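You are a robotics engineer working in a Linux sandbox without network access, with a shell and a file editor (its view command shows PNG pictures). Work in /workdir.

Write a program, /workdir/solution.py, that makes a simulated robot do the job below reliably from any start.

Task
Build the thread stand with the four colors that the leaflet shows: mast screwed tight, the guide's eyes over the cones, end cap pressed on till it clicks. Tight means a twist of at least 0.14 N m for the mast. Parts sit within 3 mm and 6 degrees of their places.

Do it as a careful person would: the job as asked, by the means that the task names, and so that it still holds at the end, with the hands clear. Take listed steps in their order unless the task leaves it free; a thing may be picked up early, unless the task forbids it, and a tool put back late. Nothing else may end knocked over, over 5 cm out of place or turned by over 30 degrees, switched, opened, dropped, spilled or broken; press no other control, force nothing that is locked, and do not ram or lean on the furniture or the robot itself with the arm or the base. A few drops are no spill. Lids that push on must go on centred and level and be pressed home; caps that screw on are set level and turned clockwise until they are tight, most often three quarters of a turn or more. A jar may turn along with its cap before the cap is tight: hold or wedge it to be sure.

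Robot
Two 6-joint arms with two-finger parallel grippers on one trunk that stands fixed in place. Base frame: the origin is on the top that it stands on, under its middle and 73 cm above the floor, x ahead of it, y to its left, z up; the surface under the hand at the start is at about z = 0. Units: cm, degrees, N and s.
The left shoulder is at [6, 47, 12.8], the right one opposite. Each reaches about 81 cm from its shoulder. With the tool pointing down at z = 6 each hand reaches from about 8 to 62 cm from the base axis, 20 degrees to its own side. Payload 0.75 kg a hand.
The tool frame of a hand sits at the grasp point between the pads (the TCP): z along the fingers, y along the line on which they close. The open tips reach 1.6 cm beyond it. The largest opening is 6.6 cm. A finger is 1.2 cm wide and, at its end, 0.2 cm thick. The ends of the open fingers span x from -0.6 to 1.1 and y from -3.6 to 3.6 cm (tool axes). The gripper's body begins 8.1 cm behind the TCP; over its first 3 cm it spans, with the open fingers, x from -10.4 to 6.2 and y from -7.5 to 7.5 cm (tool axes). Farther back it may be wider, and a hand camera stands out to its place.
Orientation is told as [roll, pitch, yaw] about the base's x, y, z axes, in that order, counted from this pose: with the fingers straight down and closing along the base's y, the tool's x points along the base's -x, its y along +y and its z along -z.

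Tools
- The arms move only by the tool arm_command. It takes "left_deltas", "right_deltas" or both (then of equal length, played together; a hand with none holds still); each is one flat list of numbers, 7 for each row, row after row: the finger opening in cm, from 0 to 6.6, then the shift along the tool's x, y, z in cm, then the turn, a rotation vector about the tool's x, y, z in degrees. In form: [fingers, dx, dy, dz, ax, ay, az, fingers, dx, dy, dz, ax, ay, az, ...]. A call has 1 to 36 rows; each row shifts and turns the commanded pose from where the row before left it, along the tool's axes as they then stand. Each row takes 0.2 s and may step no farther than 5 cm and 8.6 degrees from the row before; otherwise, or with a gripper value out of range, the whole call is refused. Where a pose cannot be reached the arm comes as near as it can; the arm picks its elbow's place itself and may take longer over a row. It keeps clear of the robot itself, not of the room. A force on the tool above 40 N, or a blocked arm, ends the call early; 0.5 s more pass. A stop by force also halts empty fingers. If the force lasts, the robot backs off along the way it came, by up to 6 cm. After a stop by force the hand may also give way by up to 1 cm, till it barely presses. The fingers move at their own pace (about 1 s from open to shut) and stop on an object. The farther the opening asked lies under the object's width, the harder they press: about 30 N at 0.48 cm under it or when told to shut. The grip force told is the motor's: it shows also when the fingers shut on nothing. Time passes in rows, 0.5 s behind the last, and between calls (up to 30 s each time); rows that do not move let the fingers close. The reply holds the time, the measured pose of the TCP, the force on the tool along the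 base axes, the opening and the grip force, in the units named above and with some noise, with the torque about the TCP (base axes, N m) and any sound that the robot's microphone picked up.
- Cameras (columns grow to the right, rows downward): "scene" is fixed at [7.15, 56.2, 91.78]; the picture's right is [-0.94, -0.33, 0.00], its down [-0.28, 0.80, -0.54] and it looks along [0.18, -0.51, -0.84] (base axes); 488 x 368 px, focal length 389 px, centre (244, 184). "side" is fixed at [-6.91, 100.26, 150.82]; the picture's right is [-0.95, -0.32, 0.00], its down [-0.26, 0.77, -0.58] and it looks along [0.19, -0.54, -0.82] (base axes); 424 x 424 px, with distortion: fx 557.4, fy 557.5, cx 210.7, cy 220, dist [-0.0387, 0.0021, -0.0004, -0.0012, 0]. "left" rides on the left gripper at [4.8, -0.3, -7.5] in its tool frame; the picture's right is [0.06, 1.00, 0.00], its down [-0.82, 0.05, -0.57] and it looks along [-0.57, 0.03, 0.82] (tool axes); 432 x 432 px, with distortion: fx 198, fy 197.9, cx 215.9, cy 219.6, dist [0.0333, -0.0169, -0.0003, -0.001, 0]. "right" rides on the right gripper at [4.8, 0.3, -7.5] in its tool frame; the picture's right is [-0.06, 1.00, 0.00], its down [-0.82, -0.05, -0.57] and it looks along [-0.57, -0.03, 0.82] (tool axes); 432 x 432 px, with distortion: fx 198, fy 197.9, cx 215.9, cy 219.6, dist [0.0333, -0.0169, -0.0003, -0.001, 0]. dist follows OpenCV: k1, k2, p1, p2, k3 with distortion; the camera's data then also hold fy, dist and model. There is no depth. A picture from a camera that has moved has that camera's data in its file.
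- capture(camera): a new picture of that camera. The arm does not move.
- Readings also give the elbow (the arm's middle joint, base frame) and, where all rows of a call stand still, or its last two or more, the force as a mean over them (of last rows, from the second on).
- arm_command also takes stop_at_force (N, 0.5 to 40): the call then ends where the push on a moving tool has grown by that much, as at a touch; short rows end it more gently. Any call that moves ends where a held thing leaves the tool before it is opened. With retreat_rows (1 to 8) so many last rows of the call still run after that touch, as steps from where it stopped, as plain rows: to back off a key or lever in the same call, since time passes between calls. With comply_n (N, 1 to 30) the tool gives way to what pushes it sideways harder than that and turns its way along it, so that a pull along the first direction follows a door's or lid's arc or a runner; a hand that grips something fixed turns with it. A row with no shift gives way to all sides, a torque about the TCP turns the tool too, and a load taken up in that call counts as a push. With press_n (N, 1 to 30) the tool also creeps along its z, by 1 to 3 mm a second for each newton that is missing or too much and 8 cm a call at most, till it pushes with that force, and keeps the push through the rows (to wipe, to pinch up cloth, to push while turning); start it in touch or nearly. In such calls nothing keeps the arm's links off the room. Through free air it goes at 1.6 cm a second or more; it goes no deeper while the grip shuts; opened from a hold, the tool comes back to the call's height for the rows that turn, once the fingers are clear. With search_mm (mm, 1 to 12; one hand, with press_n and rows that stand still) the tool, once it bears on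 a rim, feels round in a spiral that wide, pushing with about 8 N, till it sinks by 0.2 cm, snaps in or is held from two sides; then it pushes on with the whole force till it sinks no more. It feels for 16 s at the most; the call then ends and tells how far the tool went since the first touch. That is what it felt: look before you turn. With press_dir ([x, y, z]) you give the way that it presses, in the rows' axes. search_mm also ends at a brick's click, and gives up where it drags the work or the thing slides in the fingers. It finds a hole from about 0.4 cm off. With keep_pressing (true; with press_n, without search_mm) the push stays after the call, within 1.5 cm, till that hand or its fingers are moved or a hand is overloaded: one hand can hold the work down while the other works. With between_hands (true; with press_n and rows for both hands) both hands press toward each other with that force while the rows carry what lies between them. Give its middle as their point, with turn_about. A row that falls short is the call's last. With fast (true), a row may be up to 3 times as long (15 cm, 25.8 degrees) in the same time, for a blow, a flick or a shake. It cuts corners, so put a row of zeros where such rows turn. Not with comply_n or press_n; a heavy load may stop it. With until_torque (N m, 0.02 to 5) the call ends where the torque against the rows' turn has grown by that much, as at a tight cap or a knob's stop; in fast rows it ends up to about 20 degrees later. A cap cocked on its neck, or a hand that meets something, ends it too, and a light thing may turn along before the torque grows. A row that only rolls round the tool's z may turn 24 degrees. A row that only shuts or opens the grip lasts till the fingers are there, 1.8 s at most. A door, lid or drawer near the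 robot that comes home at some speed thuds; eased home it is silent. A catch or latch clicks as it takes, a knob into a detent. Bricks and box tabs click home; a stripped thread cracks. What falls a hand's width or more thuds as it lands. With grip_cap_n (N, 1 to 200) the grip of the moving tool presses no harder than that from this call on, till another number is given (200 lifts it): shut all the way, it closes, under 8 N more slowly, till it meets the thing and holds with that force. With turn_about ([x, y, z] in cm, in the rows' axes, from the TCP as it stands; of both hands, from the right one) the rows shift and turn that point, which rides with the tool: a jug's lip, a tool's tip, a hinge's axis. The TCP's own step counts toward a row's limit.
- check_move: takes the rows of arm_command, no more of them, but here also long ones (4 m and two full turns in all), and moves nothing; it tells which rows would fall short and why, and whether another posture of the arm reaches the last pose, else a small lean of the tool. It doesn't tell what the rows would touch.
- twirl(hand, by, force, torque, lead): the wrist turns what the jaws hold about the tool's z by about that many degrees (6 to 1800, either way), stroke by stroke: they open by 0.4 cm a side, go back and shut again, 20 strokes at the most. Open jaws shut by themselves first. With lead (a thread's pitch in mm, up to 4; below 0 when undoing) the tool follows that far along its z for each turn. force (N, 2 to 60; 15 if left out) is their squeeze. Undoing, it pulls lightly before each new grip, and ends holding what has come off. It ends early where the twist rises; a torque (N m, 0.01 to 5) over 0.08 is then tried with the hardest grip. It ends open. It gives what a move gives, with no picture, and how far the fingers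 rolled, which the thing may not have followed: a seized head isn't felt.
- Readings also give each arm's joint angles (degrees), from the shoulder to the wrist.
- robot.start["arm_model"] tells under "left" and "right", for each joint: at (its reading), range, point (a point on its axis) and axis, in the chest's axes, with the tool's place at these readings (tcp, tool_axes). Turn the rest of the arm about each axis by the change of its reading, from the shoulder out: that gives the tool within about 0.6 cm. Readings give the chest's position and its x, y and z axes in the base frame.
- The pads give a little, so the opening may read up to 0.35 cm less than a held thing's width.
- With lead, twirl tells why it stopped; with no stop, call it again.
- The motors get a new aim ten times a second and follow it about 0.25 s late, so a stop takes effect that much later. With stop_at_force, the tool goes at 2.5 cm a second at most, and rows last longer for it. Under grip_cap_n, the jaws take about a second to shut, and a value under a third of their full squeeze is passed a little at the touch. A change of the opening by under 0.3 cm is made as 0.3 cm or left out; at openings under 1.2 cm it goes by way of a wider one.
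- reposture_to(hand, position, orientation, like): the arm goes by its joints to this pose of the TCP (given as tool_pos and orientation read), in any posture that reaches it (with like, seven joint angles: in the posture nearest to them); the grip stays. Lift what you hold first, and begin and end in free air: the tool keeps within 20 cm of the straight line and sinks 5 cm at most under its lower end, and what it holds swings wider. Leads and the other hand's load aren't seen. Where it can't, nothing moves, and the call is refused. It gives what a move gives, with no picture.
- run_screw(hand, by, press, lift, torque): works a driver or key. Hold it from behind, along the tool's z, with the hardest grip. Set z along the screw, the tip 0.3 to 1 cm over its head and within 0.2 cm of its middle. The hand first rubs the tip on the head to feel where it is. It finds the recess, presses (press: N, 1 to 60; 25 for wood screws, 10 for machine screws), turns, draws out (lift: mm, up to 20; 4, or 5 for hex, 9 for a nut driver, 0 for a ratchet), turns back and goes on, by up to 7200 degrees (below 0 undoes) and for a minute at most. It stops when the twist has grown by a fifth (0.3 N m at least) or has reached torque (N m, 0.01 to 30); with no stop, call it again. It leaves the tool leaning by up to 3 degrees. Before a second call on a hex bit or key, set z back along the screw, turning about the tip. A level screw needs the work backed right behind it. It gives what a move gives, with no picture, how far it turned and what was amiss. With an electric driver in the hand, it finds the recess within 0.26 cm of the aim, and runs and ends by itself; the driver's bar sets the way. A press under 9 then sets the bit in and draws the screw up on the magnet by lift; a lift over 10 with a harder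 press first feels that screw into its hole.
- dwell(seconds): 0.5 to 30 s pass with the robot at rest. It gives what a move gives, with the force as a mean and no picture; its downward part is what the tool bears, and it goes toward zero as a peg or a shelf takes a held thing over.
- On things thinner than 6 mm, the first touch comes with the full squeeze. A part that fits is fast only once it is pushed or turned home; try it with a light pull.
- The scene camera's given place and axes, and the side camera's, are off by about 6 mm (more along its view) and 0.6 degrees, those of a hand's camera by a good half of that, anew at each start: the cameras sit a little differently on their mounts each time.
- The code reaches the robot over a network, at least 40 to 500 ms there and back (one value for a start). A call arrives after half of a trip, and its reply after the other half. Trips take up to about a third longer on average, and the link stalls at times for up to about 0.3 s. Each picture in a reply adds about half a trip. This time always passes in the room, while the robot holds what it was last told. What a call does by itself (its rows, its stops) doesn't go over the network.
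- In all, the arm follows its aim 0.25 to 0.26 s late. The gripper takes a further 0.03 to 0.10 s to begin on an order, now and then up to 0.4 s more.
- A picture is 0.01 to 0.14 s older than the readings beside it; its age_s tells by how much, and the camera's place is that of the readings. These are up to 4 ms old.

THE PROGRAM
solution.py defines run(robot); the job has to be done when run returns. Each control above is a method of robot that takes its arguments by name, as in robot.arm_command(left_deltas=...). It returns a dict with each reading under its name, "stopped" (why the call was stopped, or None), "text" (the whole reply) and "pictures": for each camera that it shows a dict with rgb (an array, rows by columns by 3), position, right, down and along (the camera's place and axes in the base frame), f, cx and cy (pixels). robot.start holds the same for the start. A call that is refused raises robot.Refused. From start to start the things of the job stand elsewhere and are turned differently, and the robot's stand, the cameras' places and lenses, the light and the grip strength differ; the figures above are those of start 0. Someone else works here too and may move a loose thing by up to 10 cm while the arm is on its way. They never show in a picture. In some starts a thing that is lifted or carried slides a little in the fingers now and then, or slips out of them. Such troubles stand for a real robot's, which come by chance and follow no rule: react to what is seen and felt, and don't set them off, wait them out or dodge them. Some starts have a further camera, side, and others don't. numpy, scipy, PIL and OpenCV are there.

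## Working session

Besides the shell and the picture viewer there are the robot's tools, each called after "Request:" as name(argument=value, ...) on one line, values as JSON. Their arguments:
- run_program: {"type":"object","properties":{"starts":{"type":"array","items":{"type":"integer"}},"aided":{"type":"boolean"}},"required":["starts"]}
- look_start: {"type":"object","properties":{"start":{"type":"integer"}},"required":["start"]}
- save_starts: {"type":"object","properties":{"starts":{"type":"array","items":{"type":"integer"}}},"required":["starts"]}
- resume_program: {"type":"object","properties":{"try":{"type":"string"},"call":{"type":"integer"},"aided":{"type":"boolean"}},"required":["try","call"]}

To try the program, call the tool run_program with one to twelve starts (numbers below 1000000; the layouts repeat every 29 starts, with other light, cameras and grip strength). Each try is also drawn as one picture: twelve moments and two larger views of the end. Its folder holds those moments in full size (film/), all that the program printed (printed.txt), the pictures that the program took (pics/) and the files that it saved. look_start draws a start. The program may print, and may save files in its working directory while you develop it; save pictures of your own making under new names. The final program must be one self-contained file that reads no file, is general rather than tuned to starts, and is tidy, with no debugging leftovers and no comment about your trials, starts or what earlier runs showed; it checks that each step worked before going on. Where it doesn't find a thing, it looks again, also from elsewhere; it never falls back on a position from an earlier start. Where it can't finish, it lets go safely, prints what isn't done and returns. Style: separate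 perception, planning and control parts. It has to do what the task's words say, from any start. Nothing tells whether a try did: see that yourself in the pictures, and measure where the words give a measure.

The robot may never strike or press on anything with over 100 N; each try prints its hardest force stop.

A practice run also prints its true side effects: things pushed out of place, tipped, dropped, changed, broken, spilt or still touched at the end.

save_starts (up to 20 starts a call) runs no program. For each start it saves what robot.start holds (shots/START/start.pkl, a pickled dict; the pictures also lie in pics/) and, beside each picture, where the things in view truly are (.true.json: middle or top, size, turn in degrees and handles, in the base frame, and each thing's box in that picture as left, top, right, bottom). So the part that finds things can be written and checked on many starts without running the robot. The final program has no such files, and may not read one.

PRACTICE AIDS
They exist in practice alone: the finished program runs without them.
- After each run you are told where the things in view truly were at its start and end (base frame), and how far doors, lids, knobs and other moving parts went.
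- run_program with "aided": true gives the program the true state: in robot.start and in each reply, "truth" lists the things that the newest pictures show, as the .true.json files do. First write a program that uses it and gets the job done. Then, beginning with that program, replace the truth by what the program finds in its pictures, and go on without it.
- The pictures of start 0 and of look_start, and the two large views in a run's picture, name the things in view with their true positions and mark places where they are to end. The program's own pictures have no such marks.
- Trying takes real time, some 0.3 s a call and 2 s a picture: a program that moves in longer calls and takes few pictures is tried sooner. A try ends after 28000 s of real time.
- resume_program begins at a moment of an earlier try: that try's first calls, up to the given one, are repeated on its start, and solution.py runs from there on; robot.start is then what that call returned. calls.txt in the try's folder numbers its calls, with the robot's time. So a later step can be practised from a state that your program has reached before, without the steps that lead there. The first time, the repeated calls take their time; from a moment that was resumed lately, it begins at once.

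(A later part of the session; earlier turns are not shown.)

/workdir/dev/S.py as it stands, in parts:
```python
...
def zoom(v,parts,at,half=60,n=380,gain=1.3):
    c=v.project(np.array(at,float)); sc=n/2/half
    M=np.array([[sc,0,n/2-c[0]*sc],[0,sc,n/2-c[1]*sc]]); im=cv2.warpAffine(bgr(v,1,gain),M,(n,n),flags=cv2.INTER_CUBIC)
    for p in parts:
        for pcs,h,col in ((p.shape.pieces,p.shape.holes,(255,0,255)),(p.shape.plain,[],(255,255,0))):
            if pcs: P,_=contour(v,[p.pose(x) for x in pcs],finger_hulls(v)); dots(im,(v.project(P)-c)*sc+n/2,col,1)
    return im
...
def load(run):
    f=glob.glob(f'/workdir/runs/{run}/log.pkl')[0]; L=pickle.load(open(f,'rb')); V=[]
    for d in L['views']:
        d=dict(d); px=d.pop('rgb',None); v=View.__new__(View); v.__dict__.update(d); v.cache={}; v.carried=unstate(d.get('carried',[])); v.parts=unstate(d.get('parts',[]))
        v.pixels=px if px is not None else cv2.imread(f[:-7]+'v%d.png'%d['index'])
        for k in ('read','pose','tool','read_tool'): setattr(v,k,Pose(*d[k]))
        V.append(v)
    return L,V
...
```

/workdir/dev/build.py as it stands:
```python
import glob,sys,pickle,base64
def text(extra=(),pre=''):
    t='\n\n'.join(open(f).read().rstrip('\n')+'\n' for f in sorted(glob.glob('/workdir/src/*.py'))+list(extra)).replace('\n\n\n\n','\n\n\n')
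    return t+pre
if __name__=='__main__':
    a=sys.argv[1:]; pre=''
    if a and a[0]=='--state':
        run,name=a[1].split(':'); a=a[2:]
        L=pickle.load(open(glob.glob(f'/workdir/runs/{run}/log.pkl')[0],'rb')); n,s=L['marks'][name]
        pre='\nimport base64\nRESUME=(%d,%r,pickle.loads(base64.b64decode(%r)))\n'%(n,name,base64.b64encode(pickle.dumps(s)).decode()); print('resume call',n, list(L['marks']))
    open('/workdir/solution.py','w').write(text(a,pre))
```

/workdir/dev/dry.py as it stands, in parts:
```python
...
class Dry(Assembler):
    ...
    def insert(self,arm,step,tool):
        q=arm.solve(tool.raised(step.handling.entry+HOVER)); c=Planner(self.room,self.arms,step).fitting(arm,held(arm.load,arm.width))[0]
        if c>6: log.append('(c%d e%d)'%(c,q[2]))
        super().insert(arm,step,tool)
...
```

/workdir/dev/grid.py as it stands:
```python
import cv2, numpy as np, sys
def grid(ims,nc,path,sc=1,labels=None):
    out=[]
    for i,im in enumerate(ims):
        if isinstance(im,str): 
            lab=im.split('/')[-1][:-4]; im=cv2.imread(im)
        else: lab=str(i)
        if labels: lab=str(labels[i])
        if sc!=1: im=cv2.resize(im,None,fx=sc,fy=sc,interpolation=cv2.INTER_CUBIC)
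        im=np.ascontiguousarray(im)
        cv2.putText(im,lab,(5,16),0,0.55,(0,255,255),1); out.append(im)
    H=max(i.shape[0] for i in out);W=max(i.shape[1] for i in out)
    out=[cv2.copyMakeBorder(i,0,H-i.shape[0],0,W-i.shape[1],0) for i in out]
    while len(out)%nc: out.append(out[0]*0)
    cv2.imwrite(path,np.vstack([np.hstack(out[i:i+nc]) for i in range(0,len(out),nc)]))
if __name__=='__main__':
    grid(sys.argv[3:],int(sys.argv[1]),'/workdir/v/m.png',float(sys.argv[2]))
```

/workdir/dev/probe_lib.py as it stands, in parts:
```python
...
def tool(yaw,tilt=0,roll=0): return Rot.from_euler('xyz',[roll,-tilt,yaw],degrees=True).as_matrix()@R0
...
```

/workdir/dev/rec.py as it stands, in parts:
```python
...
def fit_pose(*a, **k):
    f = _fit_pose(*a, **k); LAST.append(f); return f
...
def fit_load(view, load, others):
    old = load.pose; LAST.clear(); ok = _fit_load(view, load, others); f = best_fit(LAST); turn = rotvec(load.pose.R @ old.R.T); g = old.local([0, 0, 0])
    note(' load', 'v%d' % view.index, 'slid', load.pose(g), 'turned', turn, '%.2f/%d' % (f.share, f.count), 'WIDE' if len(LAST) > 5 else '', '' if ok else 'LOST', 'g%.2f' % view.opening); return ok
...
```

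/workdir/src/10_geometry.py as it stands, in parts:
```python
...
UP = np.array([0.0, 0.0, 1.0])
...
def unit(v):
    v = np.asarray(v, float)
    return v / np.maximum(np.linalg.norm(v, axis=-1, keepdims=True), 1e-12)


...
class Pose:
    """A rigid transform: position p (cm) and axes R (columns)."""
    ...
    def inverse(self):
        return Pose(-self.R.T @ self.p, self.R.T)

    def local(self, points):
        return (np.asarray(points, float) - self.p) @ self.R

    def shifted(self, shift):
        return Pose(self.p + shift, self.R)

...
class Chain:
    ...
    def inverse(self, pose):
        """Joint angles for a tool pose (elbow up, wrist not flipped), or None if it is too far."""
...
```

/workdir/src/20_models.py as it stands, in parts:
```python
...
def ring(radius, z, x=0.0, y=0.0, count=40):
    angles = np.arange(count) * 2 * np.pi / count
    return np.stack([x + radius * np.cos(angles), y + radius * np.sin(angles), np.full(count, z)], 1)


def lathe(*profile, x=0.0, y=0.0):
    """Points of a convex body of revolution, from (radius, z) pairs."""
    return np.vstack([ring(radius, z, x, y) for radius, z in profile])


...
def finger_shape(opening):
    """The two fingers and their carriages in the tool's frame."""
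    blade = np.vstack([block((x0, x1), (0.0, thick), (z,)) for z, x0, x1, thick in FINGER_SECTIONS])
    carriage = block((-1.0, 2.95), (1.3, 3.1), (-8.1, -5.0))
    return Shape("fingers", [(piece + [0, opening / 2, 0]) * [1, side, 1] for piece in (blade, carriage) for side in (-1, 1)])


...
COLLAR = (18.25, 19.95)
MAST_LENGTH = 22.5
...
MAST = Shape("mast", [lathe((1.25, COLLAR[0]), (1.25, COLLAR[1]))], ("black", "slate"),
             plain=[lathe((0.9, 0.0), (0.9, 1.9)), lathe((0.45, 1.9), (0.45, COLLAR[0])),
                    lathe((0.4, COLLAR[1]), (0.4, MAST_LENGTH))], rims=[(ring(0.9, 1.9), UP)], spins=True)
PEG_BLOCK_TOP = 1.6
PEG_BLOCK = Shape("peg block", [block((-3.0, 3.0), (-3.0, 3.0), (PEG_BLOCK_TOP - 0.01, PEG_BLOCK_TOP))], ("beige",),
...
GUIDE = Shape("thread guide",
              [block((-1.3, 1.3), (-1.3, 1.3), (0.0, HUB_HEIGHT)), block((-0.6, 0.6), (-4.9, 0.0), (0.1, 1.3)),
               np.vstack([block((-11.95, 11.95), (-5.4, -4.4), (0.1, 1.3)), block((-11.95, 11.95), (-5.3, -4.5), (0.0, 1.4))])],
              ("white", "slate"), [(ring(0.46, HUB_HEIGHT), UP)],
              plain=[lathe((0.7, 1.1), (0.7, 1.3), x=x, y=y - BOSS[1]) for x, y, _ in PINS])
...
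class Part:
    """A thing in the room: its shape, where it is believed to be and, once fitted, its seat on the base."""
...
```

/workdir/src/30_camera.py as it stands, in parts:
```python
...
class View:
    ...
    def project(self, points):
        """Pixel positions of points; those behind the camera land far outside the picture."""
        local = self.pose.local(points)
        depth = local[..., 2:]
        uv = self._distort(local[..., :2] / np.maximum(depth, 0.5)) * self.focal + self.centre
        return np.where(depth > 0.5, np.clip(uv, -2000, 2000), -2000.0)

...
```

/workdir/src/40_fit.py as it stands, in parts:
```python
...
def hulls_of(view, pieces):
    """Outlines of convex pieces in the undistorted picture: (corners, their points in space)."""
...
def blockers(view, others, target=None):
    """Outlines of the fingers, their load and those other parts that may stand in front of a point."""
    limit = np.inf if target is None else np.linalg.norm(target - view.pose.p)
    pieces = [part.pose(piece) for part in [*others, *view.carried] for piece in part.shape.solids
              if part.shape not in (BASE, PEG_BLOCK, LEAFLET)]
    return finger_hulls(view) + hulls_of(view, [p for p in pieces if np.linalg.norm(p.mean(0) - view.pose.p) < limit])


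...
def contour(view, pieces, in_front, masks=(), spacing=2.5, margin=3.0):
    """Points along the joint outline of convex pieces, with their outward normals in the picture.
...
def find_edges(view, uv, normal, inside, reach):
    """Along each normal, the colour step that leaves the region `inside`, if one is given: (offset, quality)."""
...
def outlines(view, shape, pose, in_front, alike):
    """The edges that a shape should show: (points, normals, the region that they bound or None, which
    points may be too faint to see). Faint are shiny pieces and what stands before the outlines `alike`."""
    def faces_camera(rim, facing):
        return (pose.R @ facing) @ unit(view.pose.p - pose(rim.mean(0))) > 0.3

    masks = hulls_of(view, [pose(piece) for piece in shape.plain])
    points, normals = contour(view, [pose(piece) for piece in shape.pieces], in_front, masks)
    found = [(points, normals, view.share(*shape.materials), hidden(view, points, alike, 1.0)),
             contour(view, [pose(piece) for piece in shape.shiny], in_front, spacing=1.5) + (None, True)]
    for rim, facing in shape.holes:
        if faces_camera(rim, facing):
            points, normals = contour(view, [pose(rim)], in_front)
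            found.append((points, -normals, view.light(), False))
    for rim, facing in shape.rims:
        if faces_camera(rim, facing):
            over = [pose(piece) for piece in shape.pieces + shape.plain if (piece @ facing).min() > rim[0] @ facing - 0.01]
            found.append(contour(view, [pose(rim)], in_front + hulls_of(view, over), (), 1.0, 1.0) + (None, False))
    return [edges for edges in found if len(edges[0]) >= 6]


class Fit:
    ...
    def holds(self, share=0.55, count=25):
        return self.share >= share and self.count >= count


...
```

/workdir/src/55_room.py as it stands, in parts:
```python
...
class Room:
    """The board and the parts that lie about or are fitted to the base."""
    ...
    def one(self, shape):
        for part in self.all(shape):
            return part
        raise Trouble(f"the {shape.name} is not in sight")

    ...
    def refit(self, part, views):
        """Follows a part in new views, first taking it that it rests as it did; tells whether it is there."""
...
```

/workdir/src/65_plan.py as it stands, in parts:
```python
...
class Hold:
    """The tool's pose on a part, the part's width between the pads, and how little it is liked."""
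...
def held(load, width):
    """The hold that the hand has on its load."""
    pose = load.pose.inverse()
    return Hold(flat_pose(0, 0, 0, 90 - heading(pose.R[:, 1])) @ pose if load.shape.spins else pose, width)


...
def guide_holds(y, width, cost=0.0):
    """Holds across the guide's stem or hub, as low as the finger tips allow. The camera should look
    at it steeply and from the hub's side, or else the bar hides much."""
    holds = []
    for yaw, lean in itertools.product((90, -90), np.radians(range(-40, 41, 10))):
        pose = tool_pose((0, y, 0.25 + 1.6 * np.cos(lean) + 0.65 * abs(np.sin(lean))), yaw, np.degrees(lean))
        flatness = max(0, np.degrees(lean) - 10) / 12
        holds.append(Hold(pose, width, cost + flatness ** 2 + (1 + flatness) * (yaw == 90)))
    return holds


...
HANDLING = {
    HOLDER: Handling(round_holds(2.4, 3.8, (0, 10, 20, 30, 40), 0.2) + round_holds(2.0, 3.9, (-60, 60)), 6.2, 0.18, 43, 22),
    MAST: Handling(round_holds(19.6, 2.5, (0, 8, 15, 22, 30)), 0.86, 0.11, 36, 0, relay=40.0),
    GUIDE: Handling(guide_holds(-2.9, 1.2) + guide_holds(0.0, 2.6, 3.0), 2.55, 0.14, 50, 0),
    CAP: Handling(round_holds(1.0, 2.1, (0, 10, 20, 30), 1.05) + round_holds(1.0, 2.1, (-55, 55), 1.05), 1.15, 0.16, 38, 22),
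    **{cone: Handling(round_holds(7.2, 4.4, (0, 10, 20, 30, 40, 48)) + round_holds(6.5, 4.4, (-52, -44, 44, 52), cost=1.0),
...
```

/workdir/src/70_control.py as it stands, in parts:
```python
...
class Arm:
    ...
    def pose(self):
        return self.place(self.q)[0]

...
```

```bash
cd /workdir/dev && cat > t82.py <<'E'
from S import *
import S as M
runs=[f.split('/')[-1] for r in sys.argv[1:] for f in sorted(glob.glob(f'/workdir/runs/{r}_start*'))]
R0=list(MAST.rims); R1=R0+[(ring(1.25,COLLAR[1]),UP)]
for run in runs:
    L,V=load(run); out=[]
    for name,idx,old,new in L['fits']:
        if name!='mast' or len(idx)>1: continue
        v=V[idx[0]]; others=[p for p in v.parts if p.shape is not MAST]; res=[]
        for R in (R0,R1):
            MAST.rims=R; f=fit_pose([v],MAST,Pose(*old),(1,1,.05,1,1,.2),others); res.append(f)
        c=[f.pose([0,0,19.1]) for f in res]; c0=Pose(*old)([0,0,19.1])
        out.append('v%d %.2f/%d>%.2f/%d m%.2f d%.2f%s'%(idx[0],res[0].share,res[0].count,res[1].share,res[1].count,np.hypot(*(c[0]-c0)[:2]),np.hypot(*(c[1]-c[0])[:2]),'*' if np.hypot(*(c[1]-c[0])[:2])>.1 else ''))
    print(run,' | '.join(out))
E
python3 t82.py 033 030
```

```text
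033_start1 v80 0.99/69>0.92/155 m0.05 d0.06 | v85 0.95/60>0.89/150 m0.34 d0.05 | v86 0.94/46>0.83/124 m0.16 d0.02 | v87 0.92/45>0.51/77 m0.30 d0.33* | v94 0.76/34>0.88/79 m0.18 d0.25* | v95 0.97/30>0.76/138 m0.02 d0.09
033_start13 v94 0.99/66>0.94/145 m0.05 d0.04 | v98 0.97/62>0.78/121 m0.29 d0.02 | v99 0.76/42>0.71/105 m0.15 d0.01 | v100 0.91/41>0.81/104 m0.33 d0.07 | v108 0.92/11>0.80/99 m0.06 d0.01 | v109 0.93/25>0.93/77 m0.26 d0.15*
033_start14 v110 0.96/71>0.90/151 m0.07 d0.10 | v114 0.98/58>0.83/126 m0.34 d0.04 | v115 0.96/47>0.69/107 m0.09 d0.10* | v116 0.93/62>0.77/126 m0.27 d0.03 | v123 0.88/35>0.89/140 m0.05 d0.08 | v124 0.97/32>0.89/130 m0.03 d0.04
033_start21 v79 0.94/80>0.85/144 m0.05 d0.10 | v85 0.94/80>0.90/155 m0.12 d0.12* | v86 0.96/80>0.81/149 m0.15 d0.01 | v87 0.96/66>0.79/131 m0.13 d0.04 | v95 0.98/44>0.86/136 m0.08 d0.05
033_start24 v76 0.95/74>0.90/152 m0.03 d0.12* | v89 0.96/77>0.94/160 m0.02 d0.08 | v90 0.92/71>0.88/148 m0.08 d0.08 | v91 0.97/75>0.87/148 m0.08 d0.09 | v133 0.97/35>0.84/99 m0.15 d0.02
033_start25 v62 0.94/81>0.89/155 m0.10 d0.12* | v67 0.93/86>0.92/170 m0.03 d0.14* | v68 0.96/80>0.84/155 m0.16 d0.05 | v69 0.94/60>0.83/129 m0.14 d0.11* | v77 0.96/26>0.77/99 m0.03 d0.04
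033_start7 v59 0.96/77>0.93/163 m0.10 d0.08 | v67 0.93/79>0.86/159 m0.32 d0.07 | v68 0.95/42>0.82/117 m0.35 d0.51* | v85 0.90/38>0.46/66 m0.06 d0.21* | v102 0.91/39>0.43/61 m0.10 d0.11* | v119 0.87/39>0.46/66 m0.21 d0.23* | v120 0.94/67>0.81/137 m0.20 d0.02 | v145 0.75/46>0.77/114 m0.18 d0.02
033_start8 v66 0.99/74>0.95/163 m0.06 d0.06 | v70 0.98/50>0.89/133 m0.12 d0.03 | v71 0.87/58>0.81/138 m0.18 d0.05 | v72 0.98/49>0.88/132 m0.04 d0.02 | v79 0.97/32>0.95/40 m0.07 d0.07
030_start0 v63 0.96/65>0.96/164 m0.03 d0.05 | v68 0.94/61>0.86/142 m0.18 d0.03 | v69 0.93/51>0.81/128 m0.36 d0.01 | v70 0.95/40>0.67/94 m0.34 d0.31* | v73 0.91/29>0.84/36 m0.18 d0.04
030_start14 v70 0.99/73>0.91/151 m0.04 d0.08 | v76 0.94/59>0.84/126 m0.37 d0.03 | v77 0.92/57>0.83/136 m0.15 d0.03 | v78 0.94/31>0.78/102 m0.27 d0.21*
030_start16 v58 0.99/79>0.91/159 m0.04 d0.07 | v64 0.98/64>0.92/147 m0.10 d0.00 | v65 0.99/79>0.94/169 m0.18 d0.03 | v66 0.95/77>0.85/155 m0.27 d0.05 | v73 0.97/65>0.90/86 m0.05 d0.01
030_start2 v64 0.96/67>0.91/152 m0.07 d0.06 | v68 0.98/58>0.81/128 m0.18 d0.02 | v69 0.94/49>0.85/129 m0.15 d0.03 | v70 0.96/64>0.84/135 m0.16 d0.02 | v73 0.97/36>0.92/84 m0.15 d0.05
030_start20 v80 0.97/76>0.95/159 m0.08 d0.15* | v112 0.94/62>0.85/132 m0.08 d0.03 | v113 0.95/76>0.84/150 m0.35 d0.12* | v114 0.86/68>0.85/149 m0.04 d0.12* | v121 0.89/56>0.80/56 m0.04 d0.12*
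030_start21 v88 0.92/78>0.84/142 m0.01 d0.05 | v117 0.94/81>0.91/157 m0.12 d0.12* | v118 0.95/79>0.92/169 m0.11 d0.01 | v119 0.99/69>0.90/149 m0.10 d0.04 | v126 0.00/0>0.00/0 m0.00 d0.00 | v127 0.91/10>0.96/53 m0.05 d0.01 | v128 0.90/9>0.97/38 m0.06 d0.00 | v137 0.00/0>0.00/0 m0.00 d0.00 | v138 0.92/11>0.97/60 m0.05 d0.01 | v139 0.93/14>0.98/53 m0.08 d0.00 | v148 0.00/0>0.00/0 m0.00 d0.00 | v149 0.91/10>0.98/56 m0.07 d0.01 | v150 0.92/11>0.98/43 m0.07 d0.00 | v159 0.00/0>0.00/0 m0.00 d0.00 | v160 0.91/10>0.94/58 m0.06 d0.00 | v161 0.92/11>0.96/46 m0.07 d0.00 | v170 0.00/0>0.00/0 m0.00 d0.00 | v171 0.92/12>0.96/66 m0.07 d0.01 | v172 0.92/12>0.96/44 m0.07 d0.00 | v181 0.00/0>0.00/0 m0.00 d0.00 | v182 0.92/11>0.97/60 m0.09 d0.01 | v183 0.89/8>0.97/35 m0.06 d0.00
030_start4 v77 0.97/71>0.92/152 m0.12 d0.09 | v82 0.98/53>0.84/123 m0.10 d0.01 | v83 0.92/61>0.87/143 m0.10 d0.06 | v84 0.96/48>0.85/128 m0.15 d0.01 | v91 0.91/40>0.88/108 m0.16 d0.03 | v92 0.95/38>0.85/101 m0.11 d0.09 | v93 0.93/28>0.70/57 m0.03 d0.02 | v94 0.91/29>0.74/62 m0.01 d0.02 | v95 0.96/27>0.69/48 m0.00 d0.01 | v96 0.92/33>0.78/77 m0.03 d0.01 | v97 0.89/32>0.85/88 m0.02 d0.04 | v98 0.92/33>0.82/83 m0.03 d0.04 | v99 0.93/28>0.81/65 m0.02 d0.03 | v100 0.96/25>0.72/46 m0.01 d0.01
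030_start7 v62 0.94/74>0.88/151 m0.11 d0.09 | v68 0.94/77>0.89/164 m0.28 d0.07 | v69 0.95/40>0.82/118 m0.14 d0.32* | v70 0.93/68>0.75/130 m0.21 d0.01 | v73 0.89/8>0.97/29 m0.09 d0.01 | v74 0.87/13>0.11/4 m0.65 d0.69* | v75 0.84/16>0.86/55 m0.04 d0.05 | v84 0.93/13>0.98/47 m0.08 d0.01 | v85 0.93/14>0.98/53 m0.15 d0.05 | v86 0.87/20>0.85/56 m0.06 d0.06 | v95 0.94/15>0.87/48 m0.07 d0.01 | v96 0.85/11>0.96/44 m0.13 d0.02 | v97 0.95/18>0.88/49 m0.06 d0.04 | v106 0.93/14>0.92/48 m0.05 d0.02 | v107 0.94/17>0.81/61 m0.18 d0.16* | v108 0.96/22>0.88/63 m0.08 d0.04 | v117 0.72/13>0.77/49 m0.11 d0.04 | v118 0.95/20>0.76/70 m0.17 d0.09 | v119 0.91/10>0.72/18 m0.05 d0.06 | v120 0.00/0>0.90/9 m0.00 d0.09
```

```bash
cd /workdir/dev && cat > t83.py <<'E'
from S import *
runs=[f.split('/')[-1] for r in sys.argv[1:] for f in sorted(glob.glob(f'/workdir/runs/{r}_start*'))]
ims=[]
for run in runs:
    L,V=load(run); out=[]
    for name,idx,old,new in L['fits']:
        if name!='mast' or len(idx)>1: continue
        v=V[idx[0]]; others=[p for p in v.parts if p.shape is not MAST]
        f=fit_pose([v],MAST,Pose(*old),(1,1,.05,1,1,.2),others)
        if f.count<70: continue
        P,n=contour(v,[f.pose(ring(1.25,COLLAR[1]))],blockers(v,others,f.pose([0,0,19]))+hulls_of(v,[f.pose(MAST.plain[2])]),(),1.0,1.0)
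        off,q=find_edges(v,v.project(P),n,None,3); toward=unit((v.pose.p-f.pose([0,0,19]))*[1,1,0]); c=unit((P-f.pose([0,0,COLLAR[1]])))@toward
        sc=np.linalg.norm(v.pose.p-P.mean(0))/198
        g=lambda m:'%.2f'%(np.median(off[m&(q>.3)])*sc) if (m&(q>.3)).sum()>3 else '-'
        out.append('v%d near %s side %s far %s'%(idx[0],g(c>.7),g(abs(c)<.4),g(c<-.7)))
        if len(ims)<8: ims.append(zoom(v,[Part(MAST,f.pose)],f.pose([0,0,19.5]),35,300,2.5))
    print(run,' | '.join(out))
cv2.imwrite('/workdir/v/m.png',np.vstack([np.hstack(ims[:4]),np.hstack(ims[4:8])]))
E
python3 t83.py 033
```

```text
033_start1 
033_start13 
033_start14 v110 near 0.04 side 0.03 far -0.01
033_start21 v79 near 0.03 side 0.03 far -0.01 | v85 near 0.06 side -0.01 far -0.00 | v86 near -0.05 side 0.00 far -0.01
033_start24 v76 near 0.06 side 0.01 far -0.01 | v89 near 0.04 side 0.00 far -0.00 | v90 near 0.04 side 0.01 far -0.01 | v91 near 0.03 side 0.02 far -0.02
033_start25 v62 near 0.05 side 0.02 far -0.02 | v67 near 0.07 side 0.01 far -0.01 | v68 near -0.07 side 0.01 far -0.01
033_start7 v59 near 0.04 side 0.01 far -0.01 | v67 near 0.06 side 0.01 far -0.00
033_start8 v66 near 0.03 side 0.01 far 0.00
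```

View /workdir/v/m.png

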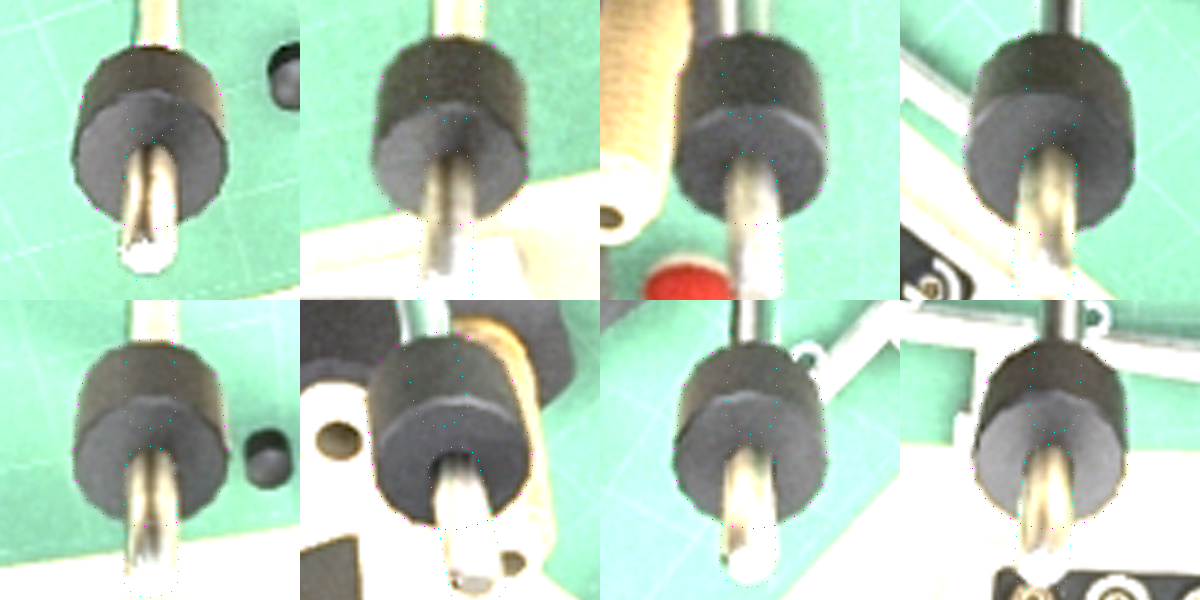

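```bash
cd /workdir/dev && cat > t84.py <<'E'
from S import *
runs=[f.split('/')[-1] for r in sys.argv[1:] for f in sorted(glob.glob(f'/workdir/runs/{r}_start*'))]
R0=list(MAST.rims); R1=R0+[(ring(1.27,COLLAR[1]-.02),UP)]
for run in runs:
    L,V=load(run); out=[]; held=[]
    for v in V:
        if v.carried and v.carried[0].shape is MAST and len(held)<4:
            p=v.carried[0].pose; c=v.carried; v.carried=[]; res=[]
            for R in (R0,R1):
                MAST.rims=R; ld=Part(MAST,v.tool.inverse()@p); v.carried=[]; ok=fit_load(v,ld,v.parts); res.append(ld.pose)
            v.carried=c; held.append('%.2f/%.2f'%(np.hypot(*res[0].local(res[1].p)[:2]),res[0].local(res[1].p)[2]))
    for name,idx,old,new in L['fits']:
        if name!='mast' or len(idx)>1 or len(out)>7: continue
        v=V[idx[0]]; res=[]
        for R in (R0,R1):
            MAST.rims=R; room=Room.__new__(Room); room.calibration=type('C',(),{'board':Pose(*v.board)}); room.parts=[Part(p.shape,p.pose) for p in v.parts]
            m=room.one(MAST); m.pose=Pose(*old); ok=room.refit(m,[v]); res.append((ok,m.pose([0,0,21])))
        d=np.hypot(*(res[1][1]-res[0][1])[:2]); out.append('v%d%s%s %.2f%s'%(idx[0],'' if res[0][0] else ' F0','' if res[1][0] else ' F1',d,'*'*int(d>.1)))
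    print(run,'held',*held,'|',' | '.join(out),flush=True)
E
python3 t84.py 033 030
```

```text
033_start1 held 0.00/-0.00 0.01/-0.25 0.01/-0.25 0.00/-0.00 | v80 0.02 | v85 0.01 | v86 0.03 | v87 0.18* | v94 F0 0.09 | v95 0.08
033_start13 held 0.00/-0.01 0.00/-0.02 0.02/-0.28 | v94 0.00 | v98 0.01 | v99 0.04 | v100 0.07 | v108 F0 0.07 | v109 0.20*
033_start14 held 0.00/0.01 0.00/0.00 0.01/-0.18 | v110 0.04 | v114 0.02 | v115 0.03 | v116 0.01 | v123 0.03 | v124 0.02
033_start21 held 0.01/-0.15 0.01/-0.15 0.01/-0.15 0.01/-0.15 | v79 0.03 | v85 0.04 | v86 0.02 | v87 0.02 | v95 0.01
033_start24 held 0.00/0.01 0.02/-0.20 0.01/-0.20 0.02/-0.21 | v76 0.04 | v89 0.00 | v90 0.01 | v91 0.03 | v133 0.01
033_start25 held 0.00/-0.14 0.01/-0.16 0.01/-0.17 0.01/-0.16 | v62 0.03 | v67 0.04 | v68 0.00 | v69 0.18* | v77 0.01
033_start7 held 0.00/0.02 0.00/0.02 0.00/0.02 0.00/0.01 | v59 0.01 | v67 0.00 | v68 0.51* | v85 0.80* | v102 0.59* | v119 0.48* | v120 0.01 | v145 0.00
033_start8 held 0.00/-0.02 0.00/-0.00 0.00/0.00 | v66 0.01 | v70 0.02 | v71 0.01 | v72 0.05 | v79 0.07
030_start0 held 0.00/-0.01 0.00/-0.03 0.00/-0.02 0.00/-0.02 | v63 0.01 | v68 0.00 | v69 0.04 | v70 0.33* | v73 0.05
030_start14 held 0.00/0.00 0.00/-0.00 0.02/-0.25 0.02/-0.24 | v70 0.02 | v76 0.00 | v77 0.03 | v78 0.19*
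030_start16 held 0.00/0.02 0.00/0.01 0.00/0.01 0.00/0.01 | v58 0.00 | v64 0.09 | v65 0.04 | v66 0.01 | v73 0.04
030_start2 held 0.00/0.00 0.02/-0.25 0.00/-0.00 | v64 0.02 | v68 0.01 | v69 0.02 | v70 0.01 | v73 0.09
030_start20 held 0.00/0.02 0.00/0.04 0.00/0.04 0.00/0.03 | v80 0.07 | v112 0.02 | v113 0.06 | v114 0.05 | v121 0.02
030_start21 held 0.01/-0.16 0.01/-0.15 0.01/-0.15 0.01/-0.13 | v88 0.02 | v117 0.03 | v118 0.00 | v119 0.02 | v126 F0 F1 0.00 | v127 F0 0.04 | v128 F0 0.06 | v137 F0 F1 0.00
030_start4 held 0.00/0.01 0.01/0.02 0.00/0.01 0.00/0.01 | v77 0.03 | v82 0.06 | v83 0.02 | v84 0.00 | v91 0.06 | v92 0.14* | v93 0.03 | v94 0.05
030_start7 held 0.00/0.01 0.01/0.02 0.00/0.02 0.00/0.02 | v62 0.01 | v68 0.01 | v69 0.31* | v70 0.00 | v73 F0 0.09 | v74 F0 0.59* | v75 0.03 | v84 F0 0.10
```

```bash
cd /workdir && for r in 033_start21 033_start24 033_start25 033_start1 030_start20 030_start14 030_start4; do echo $r; awk '/^STEP 8/{p=1} /^SCREW/{p=0} p' runs/$r/note.txt | grep "^FEEL\|^LOWER\|^SEATED" | sed 's/side.*//' | cut -c1-150 | head -12; done
```

```text
033_start21
FEEL False off [-0.11  0.01] h [ 0.82  0.5   0.33  0.23  0.18 -0.02 -0.   -0.09] 
FEEL False off [0.13 0.06] h [ 0.61  0.6   0.22  0.13 -0.04 -0.08 -0.08] 
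FEEL True off [-0.02 -0.03] h [ 0.34  0.3   0.41  0.42  0.38  0.38 -0.05 -0.25 -0.48 -0.49 -0.93] 
LOWER True [ 0.35  0.24 -0.12] F [  7.  -14.8   5.4]
SEATED mast p[-0.02 -0.06 -0.1 ] t0.4/-46 y-38.6
033_start24
FEEL False off [-0.    0.05] h [ 0.09 -0.14 -0.43 -0.44 -0.44] 
FEEL False off [-0.02 -0.24] h [ 0.34  0.21  0.18  0.14  0.17  0.18  0.14  0.13 -0.02 -0.03 -0.04] 
FEEL False off [0.05 0.03] h [ 0.22  0.19  0.2   0.25  0.1   0.43  0.17  0.17  0.09 -0.  ] 
FEEL False off [-0.03  0.01] h [0.81 0.69 0.47 0.23 0.14 0.02 0.01] 
FEEL False off [0.04 0.15] h [ 0.77  0.68  0.61  0.08  0.08 -0.04 -0.04 -0.02] 
FEEL False off [ 0.16 -0.17] h [ 0.88  0.44  0.39  0.13  0.07  0.13  0.14  0.12 -0.02 -0.02 -0.03] 
FEEL False off [ 0.02 -0.02] h [ 0.48  0.45  0.16  0.15  0.15  0.14  0.14  0.14 -0.01 -0.01 -0.01] 
FEEL False off [-0.09  0.23] h [ 0.84  0.57  0.44  0.3   0.01 -0.03 -0.03] 
FEEL False off [-0.05  0.12] h [ 0.02  0.05  0.07  0.09  0.09  0.18  0.14  0.14 -0.04  0.04 -0.01] 
FEEL True off [0.05 0.02] h [ 0.81  0.66  0.65  0.52  0.25  0.05 -0.03 -0.18 -0.39 -0.37 -0.51] 
LOWER True [-0.13  0.03 -0.03] F [ 6.2 -9.6  6. ]
SEATED mast p[-0.07 -0.04 -0.02] t0.1/-10 y130.8
033_start25
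FEEL False off [ 0.02 -0.08] h [0.71 0.67 0.54 0.41 0.22 0.23 0.23 0.21 0.21 0.2  0.2  0.2  0.2  0.19 0.19] 
FEEL True off [ 0.03 -0.14] h [ 0.53  0.41  0.22  0.22  0.22 -0.   -0.07 -0.32 -0.59] 
LOWER True [ 0.04 -0.2  -0.05] F [  8.1 -13.8   5.4]
SEATED mast p[-0.   -0.06 -0.1 ] t0.3/35 y-36.1
033_start1
FEEL False off [0.08 0.05] h [1.14 0.89 0.6  0.55 0.37 0.33 0.22 0.17 0.07 0.05 0.04 0.01] 
FEEL True off [ 0.08 -0.15] h [ 0.9   0.83  0.59  0.33  0.32  0.07  0.07  0.08  0.06  0.05  0.   -0.15 -0.58] 
LOWER True [-0.27  0.51  0.08] F [  6.4 -15.2   6.2]
SEATED mast p[-0.04 -0.21  0.05] t0.4/-61 y131.5
030_start20
FEEL False off [ 0.2  -0.09] h [0.64 0.62 0.61] 
FEEL False off [-0.12  0.12] h [0.61 0.38 0.06 0.04 0.32] 
FEEL False off [0.01 0.15] h [ 0.43  0.37  0.18  0.1   0.09  0.01 -0.03 -0.03] 
FEEL False off [-0.01 -0.01] h [0.12 0.05 0.04 0.03] 
FEEL False off [-0.13  0.2 ] h [0.32 0.44 0.44] 
FEEL False off [0.01 0.08] h [ 0.7   0.3   0.3   0.29  0.28  0.24  0.18 -0.    0.  ] 
FEEL False off [0.11 0.02] h [0.36 0.36 0.36 0.46 0.46] 
FEEL False off [ 0.05 -0.12] h [ 0.71  0.62  0.18  0.11  0.17 -0.03 -0.03 -0.03] 
FEEL False off [-0.02 -0.16] h [0.51 0.48 0.34 0.28] 
FEEL False off [ 0.06 -0.16] h [ 0.86  0.6   0.29  0.15  0.14  0.15 -0.01 -0.01 -0.02] 
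FEEL False off [-0.11  0.09] h [0.19 0.19 0.29 0.33 0.26 0.2 ] 
FEEL False off [-0.06  0.02] h [ 0.68  0.54  0.27  0.1  -0.03 -0.03 -0.01 -0.03 -0.03 -0.01] 
030_start14
FEEL False off [-0.09 -0.11] h [0.5  0.35 0.34 0.13 0.1  0.1  0.1 ] 
FEEL False off [ 0.04 -0.05] h [0.33 0.31 0.31 0.31 0.31 0.28] 
FEEL True off [0.01 0.11] h [ 0.87  0.72  0.42  0.2   0.06  0.05 -0.1  -0.26 -0.29 -0.67] 
LOWER True [-0.39 -0.08 -0.  ] F [ 3.8 -9.6  5.2]
SEATED mast p[-0.01 -0.2   0.03] t0.5/-74 y110.2
030_start4
FEEL False off [-0.05  0.05] h [0.08 0.12 0.12 0.15 0.15 0.14] 
FEEL True off [ 0.07 -0.08] h [ 0.86  0.51  0.46  0.29 -0.   -0.3  -0.39 -0.75] 
LOWER True [ 0.15  0.15 -0.13] F [  4.9 -13.4   7.3]
SEATED mast p[-0.09 -0.03  0.01] t0.2/47 y-155.0
```

```bash
cd /workdir/dev && sed -i 's/ring(1.27,COLLAR\[1\]-.02)/ring(1.25,COLLAR[1]-.03)/' t84.py && python3 t84.py 033
```

```text
033_start1 held 0.00/0.06 0.01/-0.15 0.00/-0.15 0.00/0.08 | v80 0.06 | v85 0.05 | v86 0.02 | v87 0.25* | v94 F0 0.10* | v95 0.09
033_start13 held 0.00/-0.02 0.00/0.06 0.01/-0.18 | v94 0.04 | v98 0.02 | v99 0.01 | v100 0.08 | v108 F0 0.07 | v109 0.17*
033_start14 held 0.01/0.08 0.01/0.08 0.00/-0.10 | v110 0.10 | v114 0.04 | v115 0.14* | v116 0.03 | v123 0.08 | v124 0.04
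033_start21 held 0.01/-0.08 0.00/-0.08 0.00/-0.08 0.00/-0.08 | v79 0.09 | v85 0.12* | v86 0.02 | v87 0.04 | v95 0.06
033_start24 held 0.01/0.06 0.02/-0.12 0.01/-0.13 0.01/-0.14 | v76 0.12* | v89 0.07 | v90 0.08 | v91 0.09 | v133 0.02
033_start25 held 0.01/-0.07 0.00/-0.10 0.00/-0.11 0.00/-0.10 | v62 0.11* | v67 0.13* | v68 0.05 | v69 0.13* | v77 0.05
033_start7 held 0.01/0.09 0.00/0.09 0.00/-0.14 0.00/0.07 | v59 0.08 | v67 0.07 | v68 0.56* | v85 0.84* | v102 0.62* | v119 0.53* | v120 0.02 | v145 0.02
033_start8 held 0.01/0.05 0.00/0.07 0.01/0.08 | v66 0.06 | v70 0.03 | v71 0.05 | v72 0.02 | v79 0.06
```

```bash
cd /workdir && cp -r src src_old_033 && python3 - <<'E'
def sub(f,a,b):
    s=open(f).read(); assert s.count(a)==1,(f,a); open(f,'w').write(s.replace(a,b))
sub('src/20_models.py',"""                    lathe((0.4, COLLAR[1]), (0.4, MAST_LENGTH))], rims=[(ring(0.9, 1.9), UP)], spins=True)""",
"""                    lathe((0.4, COLLAR[1]), (0.4, MAST_LENGTH))],
             rims=[(ring(0.9, 1.9), UP), (ring(1.27, COLLAR[1] - 0.02), UP)], spins=True)""")
sub('src/40_fit.py',"""        if faces_camera(rim, facing):
            over =""","""        if faces_camera(rim, facing) and np.linalg.norm(view.pose.p - pose(rim.mean(0))) > 11:  # closer, it shows double
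            over =""")
sub('src/65_plan.py',"""        flatness = max(0, np.degrees(lean) - 10) / 12
        holds.append(Hold(pose, width, cost + flatness ** 2 + (1 + flatness) * (yaw == 90)))""",
"""        flatness = max(0, np.degrees(lean) - 10) / 12
        holds.append(Hold(pose.shifted(pose.axis * [0, -0.8, 0]), width, cost + flatness ** 2 + (1 + flatness) * (yaw == 90)))""")
E
cd dev; cat > /tmp/t.py <<'E'
import sys; sys.path.insert(0,'/workdir/dev')
from S import *
for h in HANDLING[GUIDE].holds[:18]:
    c=h.pose(finger_shape(1.2).cloud); c=c[c[:,2]<1.45]; print('%.0f'%h.lean,h.pose.p,c[:,1].min().round(2),c[:,1].max().round(2))
E
python3 /tmp/t.py; OMP_NUM_THREADS=1 python3 dry.py 24 7 3 12 > /tmp/dryA.txt & OMP_NUM_THREADS=1 python3 dry.py 4 28 21 14; wait; cat /tmp/dryA.txt
```

```text
40 [ 0.   -2.39  1.89] -3.76 -1.86
30 [ 0.   -2.5   1.96] -3.69 -1.86
20 [ 0.   -2.63  1.98] -3.6 -2.12
10 [ 0.   -2.76  1.94] -3.71 -2.11
0 [ 0.   -2.9   1.85] -3.74 -2.12
10 [ 0.   -3.04  1.94] -3.75 -2.12
20 [ 0.   -3.17  1.98] -3.74 -2.02
30 [ 0.   -3.3   1.96] -4.02 -1.94
40 [ 0.   -3.41  1.89] -4.01 -1.89
40 [ 0.   -3.41  1.89] -3.94 -2.04
30 [ 0.   -3.3   1.96] -3.94 -2.11
20 [ 0.   -3.17  1.98] -3.68 -2.2
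10 [ 0.   -3.04  1.94] -3.69 -2.09
0 [ 0.   -2.9   1.85] -3.68 -2.06
10 [ 0.   -2.76  1.94] -3.68 -2.05
20 [ 0.   -2.63  1.98] -3.78 -2.06
30 [ 0.   -2.5   1.96] -3.86 -1.78
40 [ 0.   -2.39  1.89] -3.91 -1.79
4 20s/370s |L0|L0|L10|L20|cR20|cR10|cR0|cR0|M L8 t120 screw L0/320|G L10>(37,15)L29 (c9 e29)|C  i3L20 barl0
28 19s/368s |L0|L0|L0|L20|cR0>(13,5)L0|cR10|cR0|cR0|M L14 t70 screw L11/150|G L10h>(31,25)L29 (c6 e43) tilt19|C  i3L20 barr0
21 16s/357s |L0|L0|L10|L0>(16,-6)R0|cR20|cR0|cR0|cR0|M L22 t40 screw R15/180|G R0>(40,-19) !4R20|C  i3L29 barl0
14 25s/403s |L20|L0|L0|L0|cR0|cR0|cR52>(36,-34)R10|cR0>(13,5)L0|M L8 t150 screw L0/320|G R0>(40,-22)R20 (c6 e31)|C  i3L10 barl0
24 17s/351s |L0|L0|L0|L20|cR29|cR10|cR0|cR0|M L14 t70 screw L11/150|G R10>(37,-17)R40 (c12 e32) tilt18|C  i3L20 barr0
7 31s/377s |L20|L0|L0|L0|cR0|cR0|cR0|cR10|M L8 !4 t90 screw R0/320|G L10>(31,32)L29 (c7 e39)|C  i3L20 barl0
3 22s/393s |L0|L0|L0|L20|cR20|cR0|cR52>(13,-31)R0|cR0|M L22 t50 screw R0/320|G R0>(37,-20)R29h (c7 e35)|C  i3L29 barr0
12 16s/334s |L0|L0|L0|L20|cR29|cR10|cR0|cR0|M L14 t70 screw L11/150|G L10h>(43,26)L29 (c6 e42)|C  i3L20 barr0
```

```bash
cd /workdir && sed -i 's/pose.axis \* \[0, -0.8, 0\]/pose.axis * [0, -0.6, 0]/' src/65_plan.py && python3 dev/build.py dev/rec.py
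```

```text
(no output)
```

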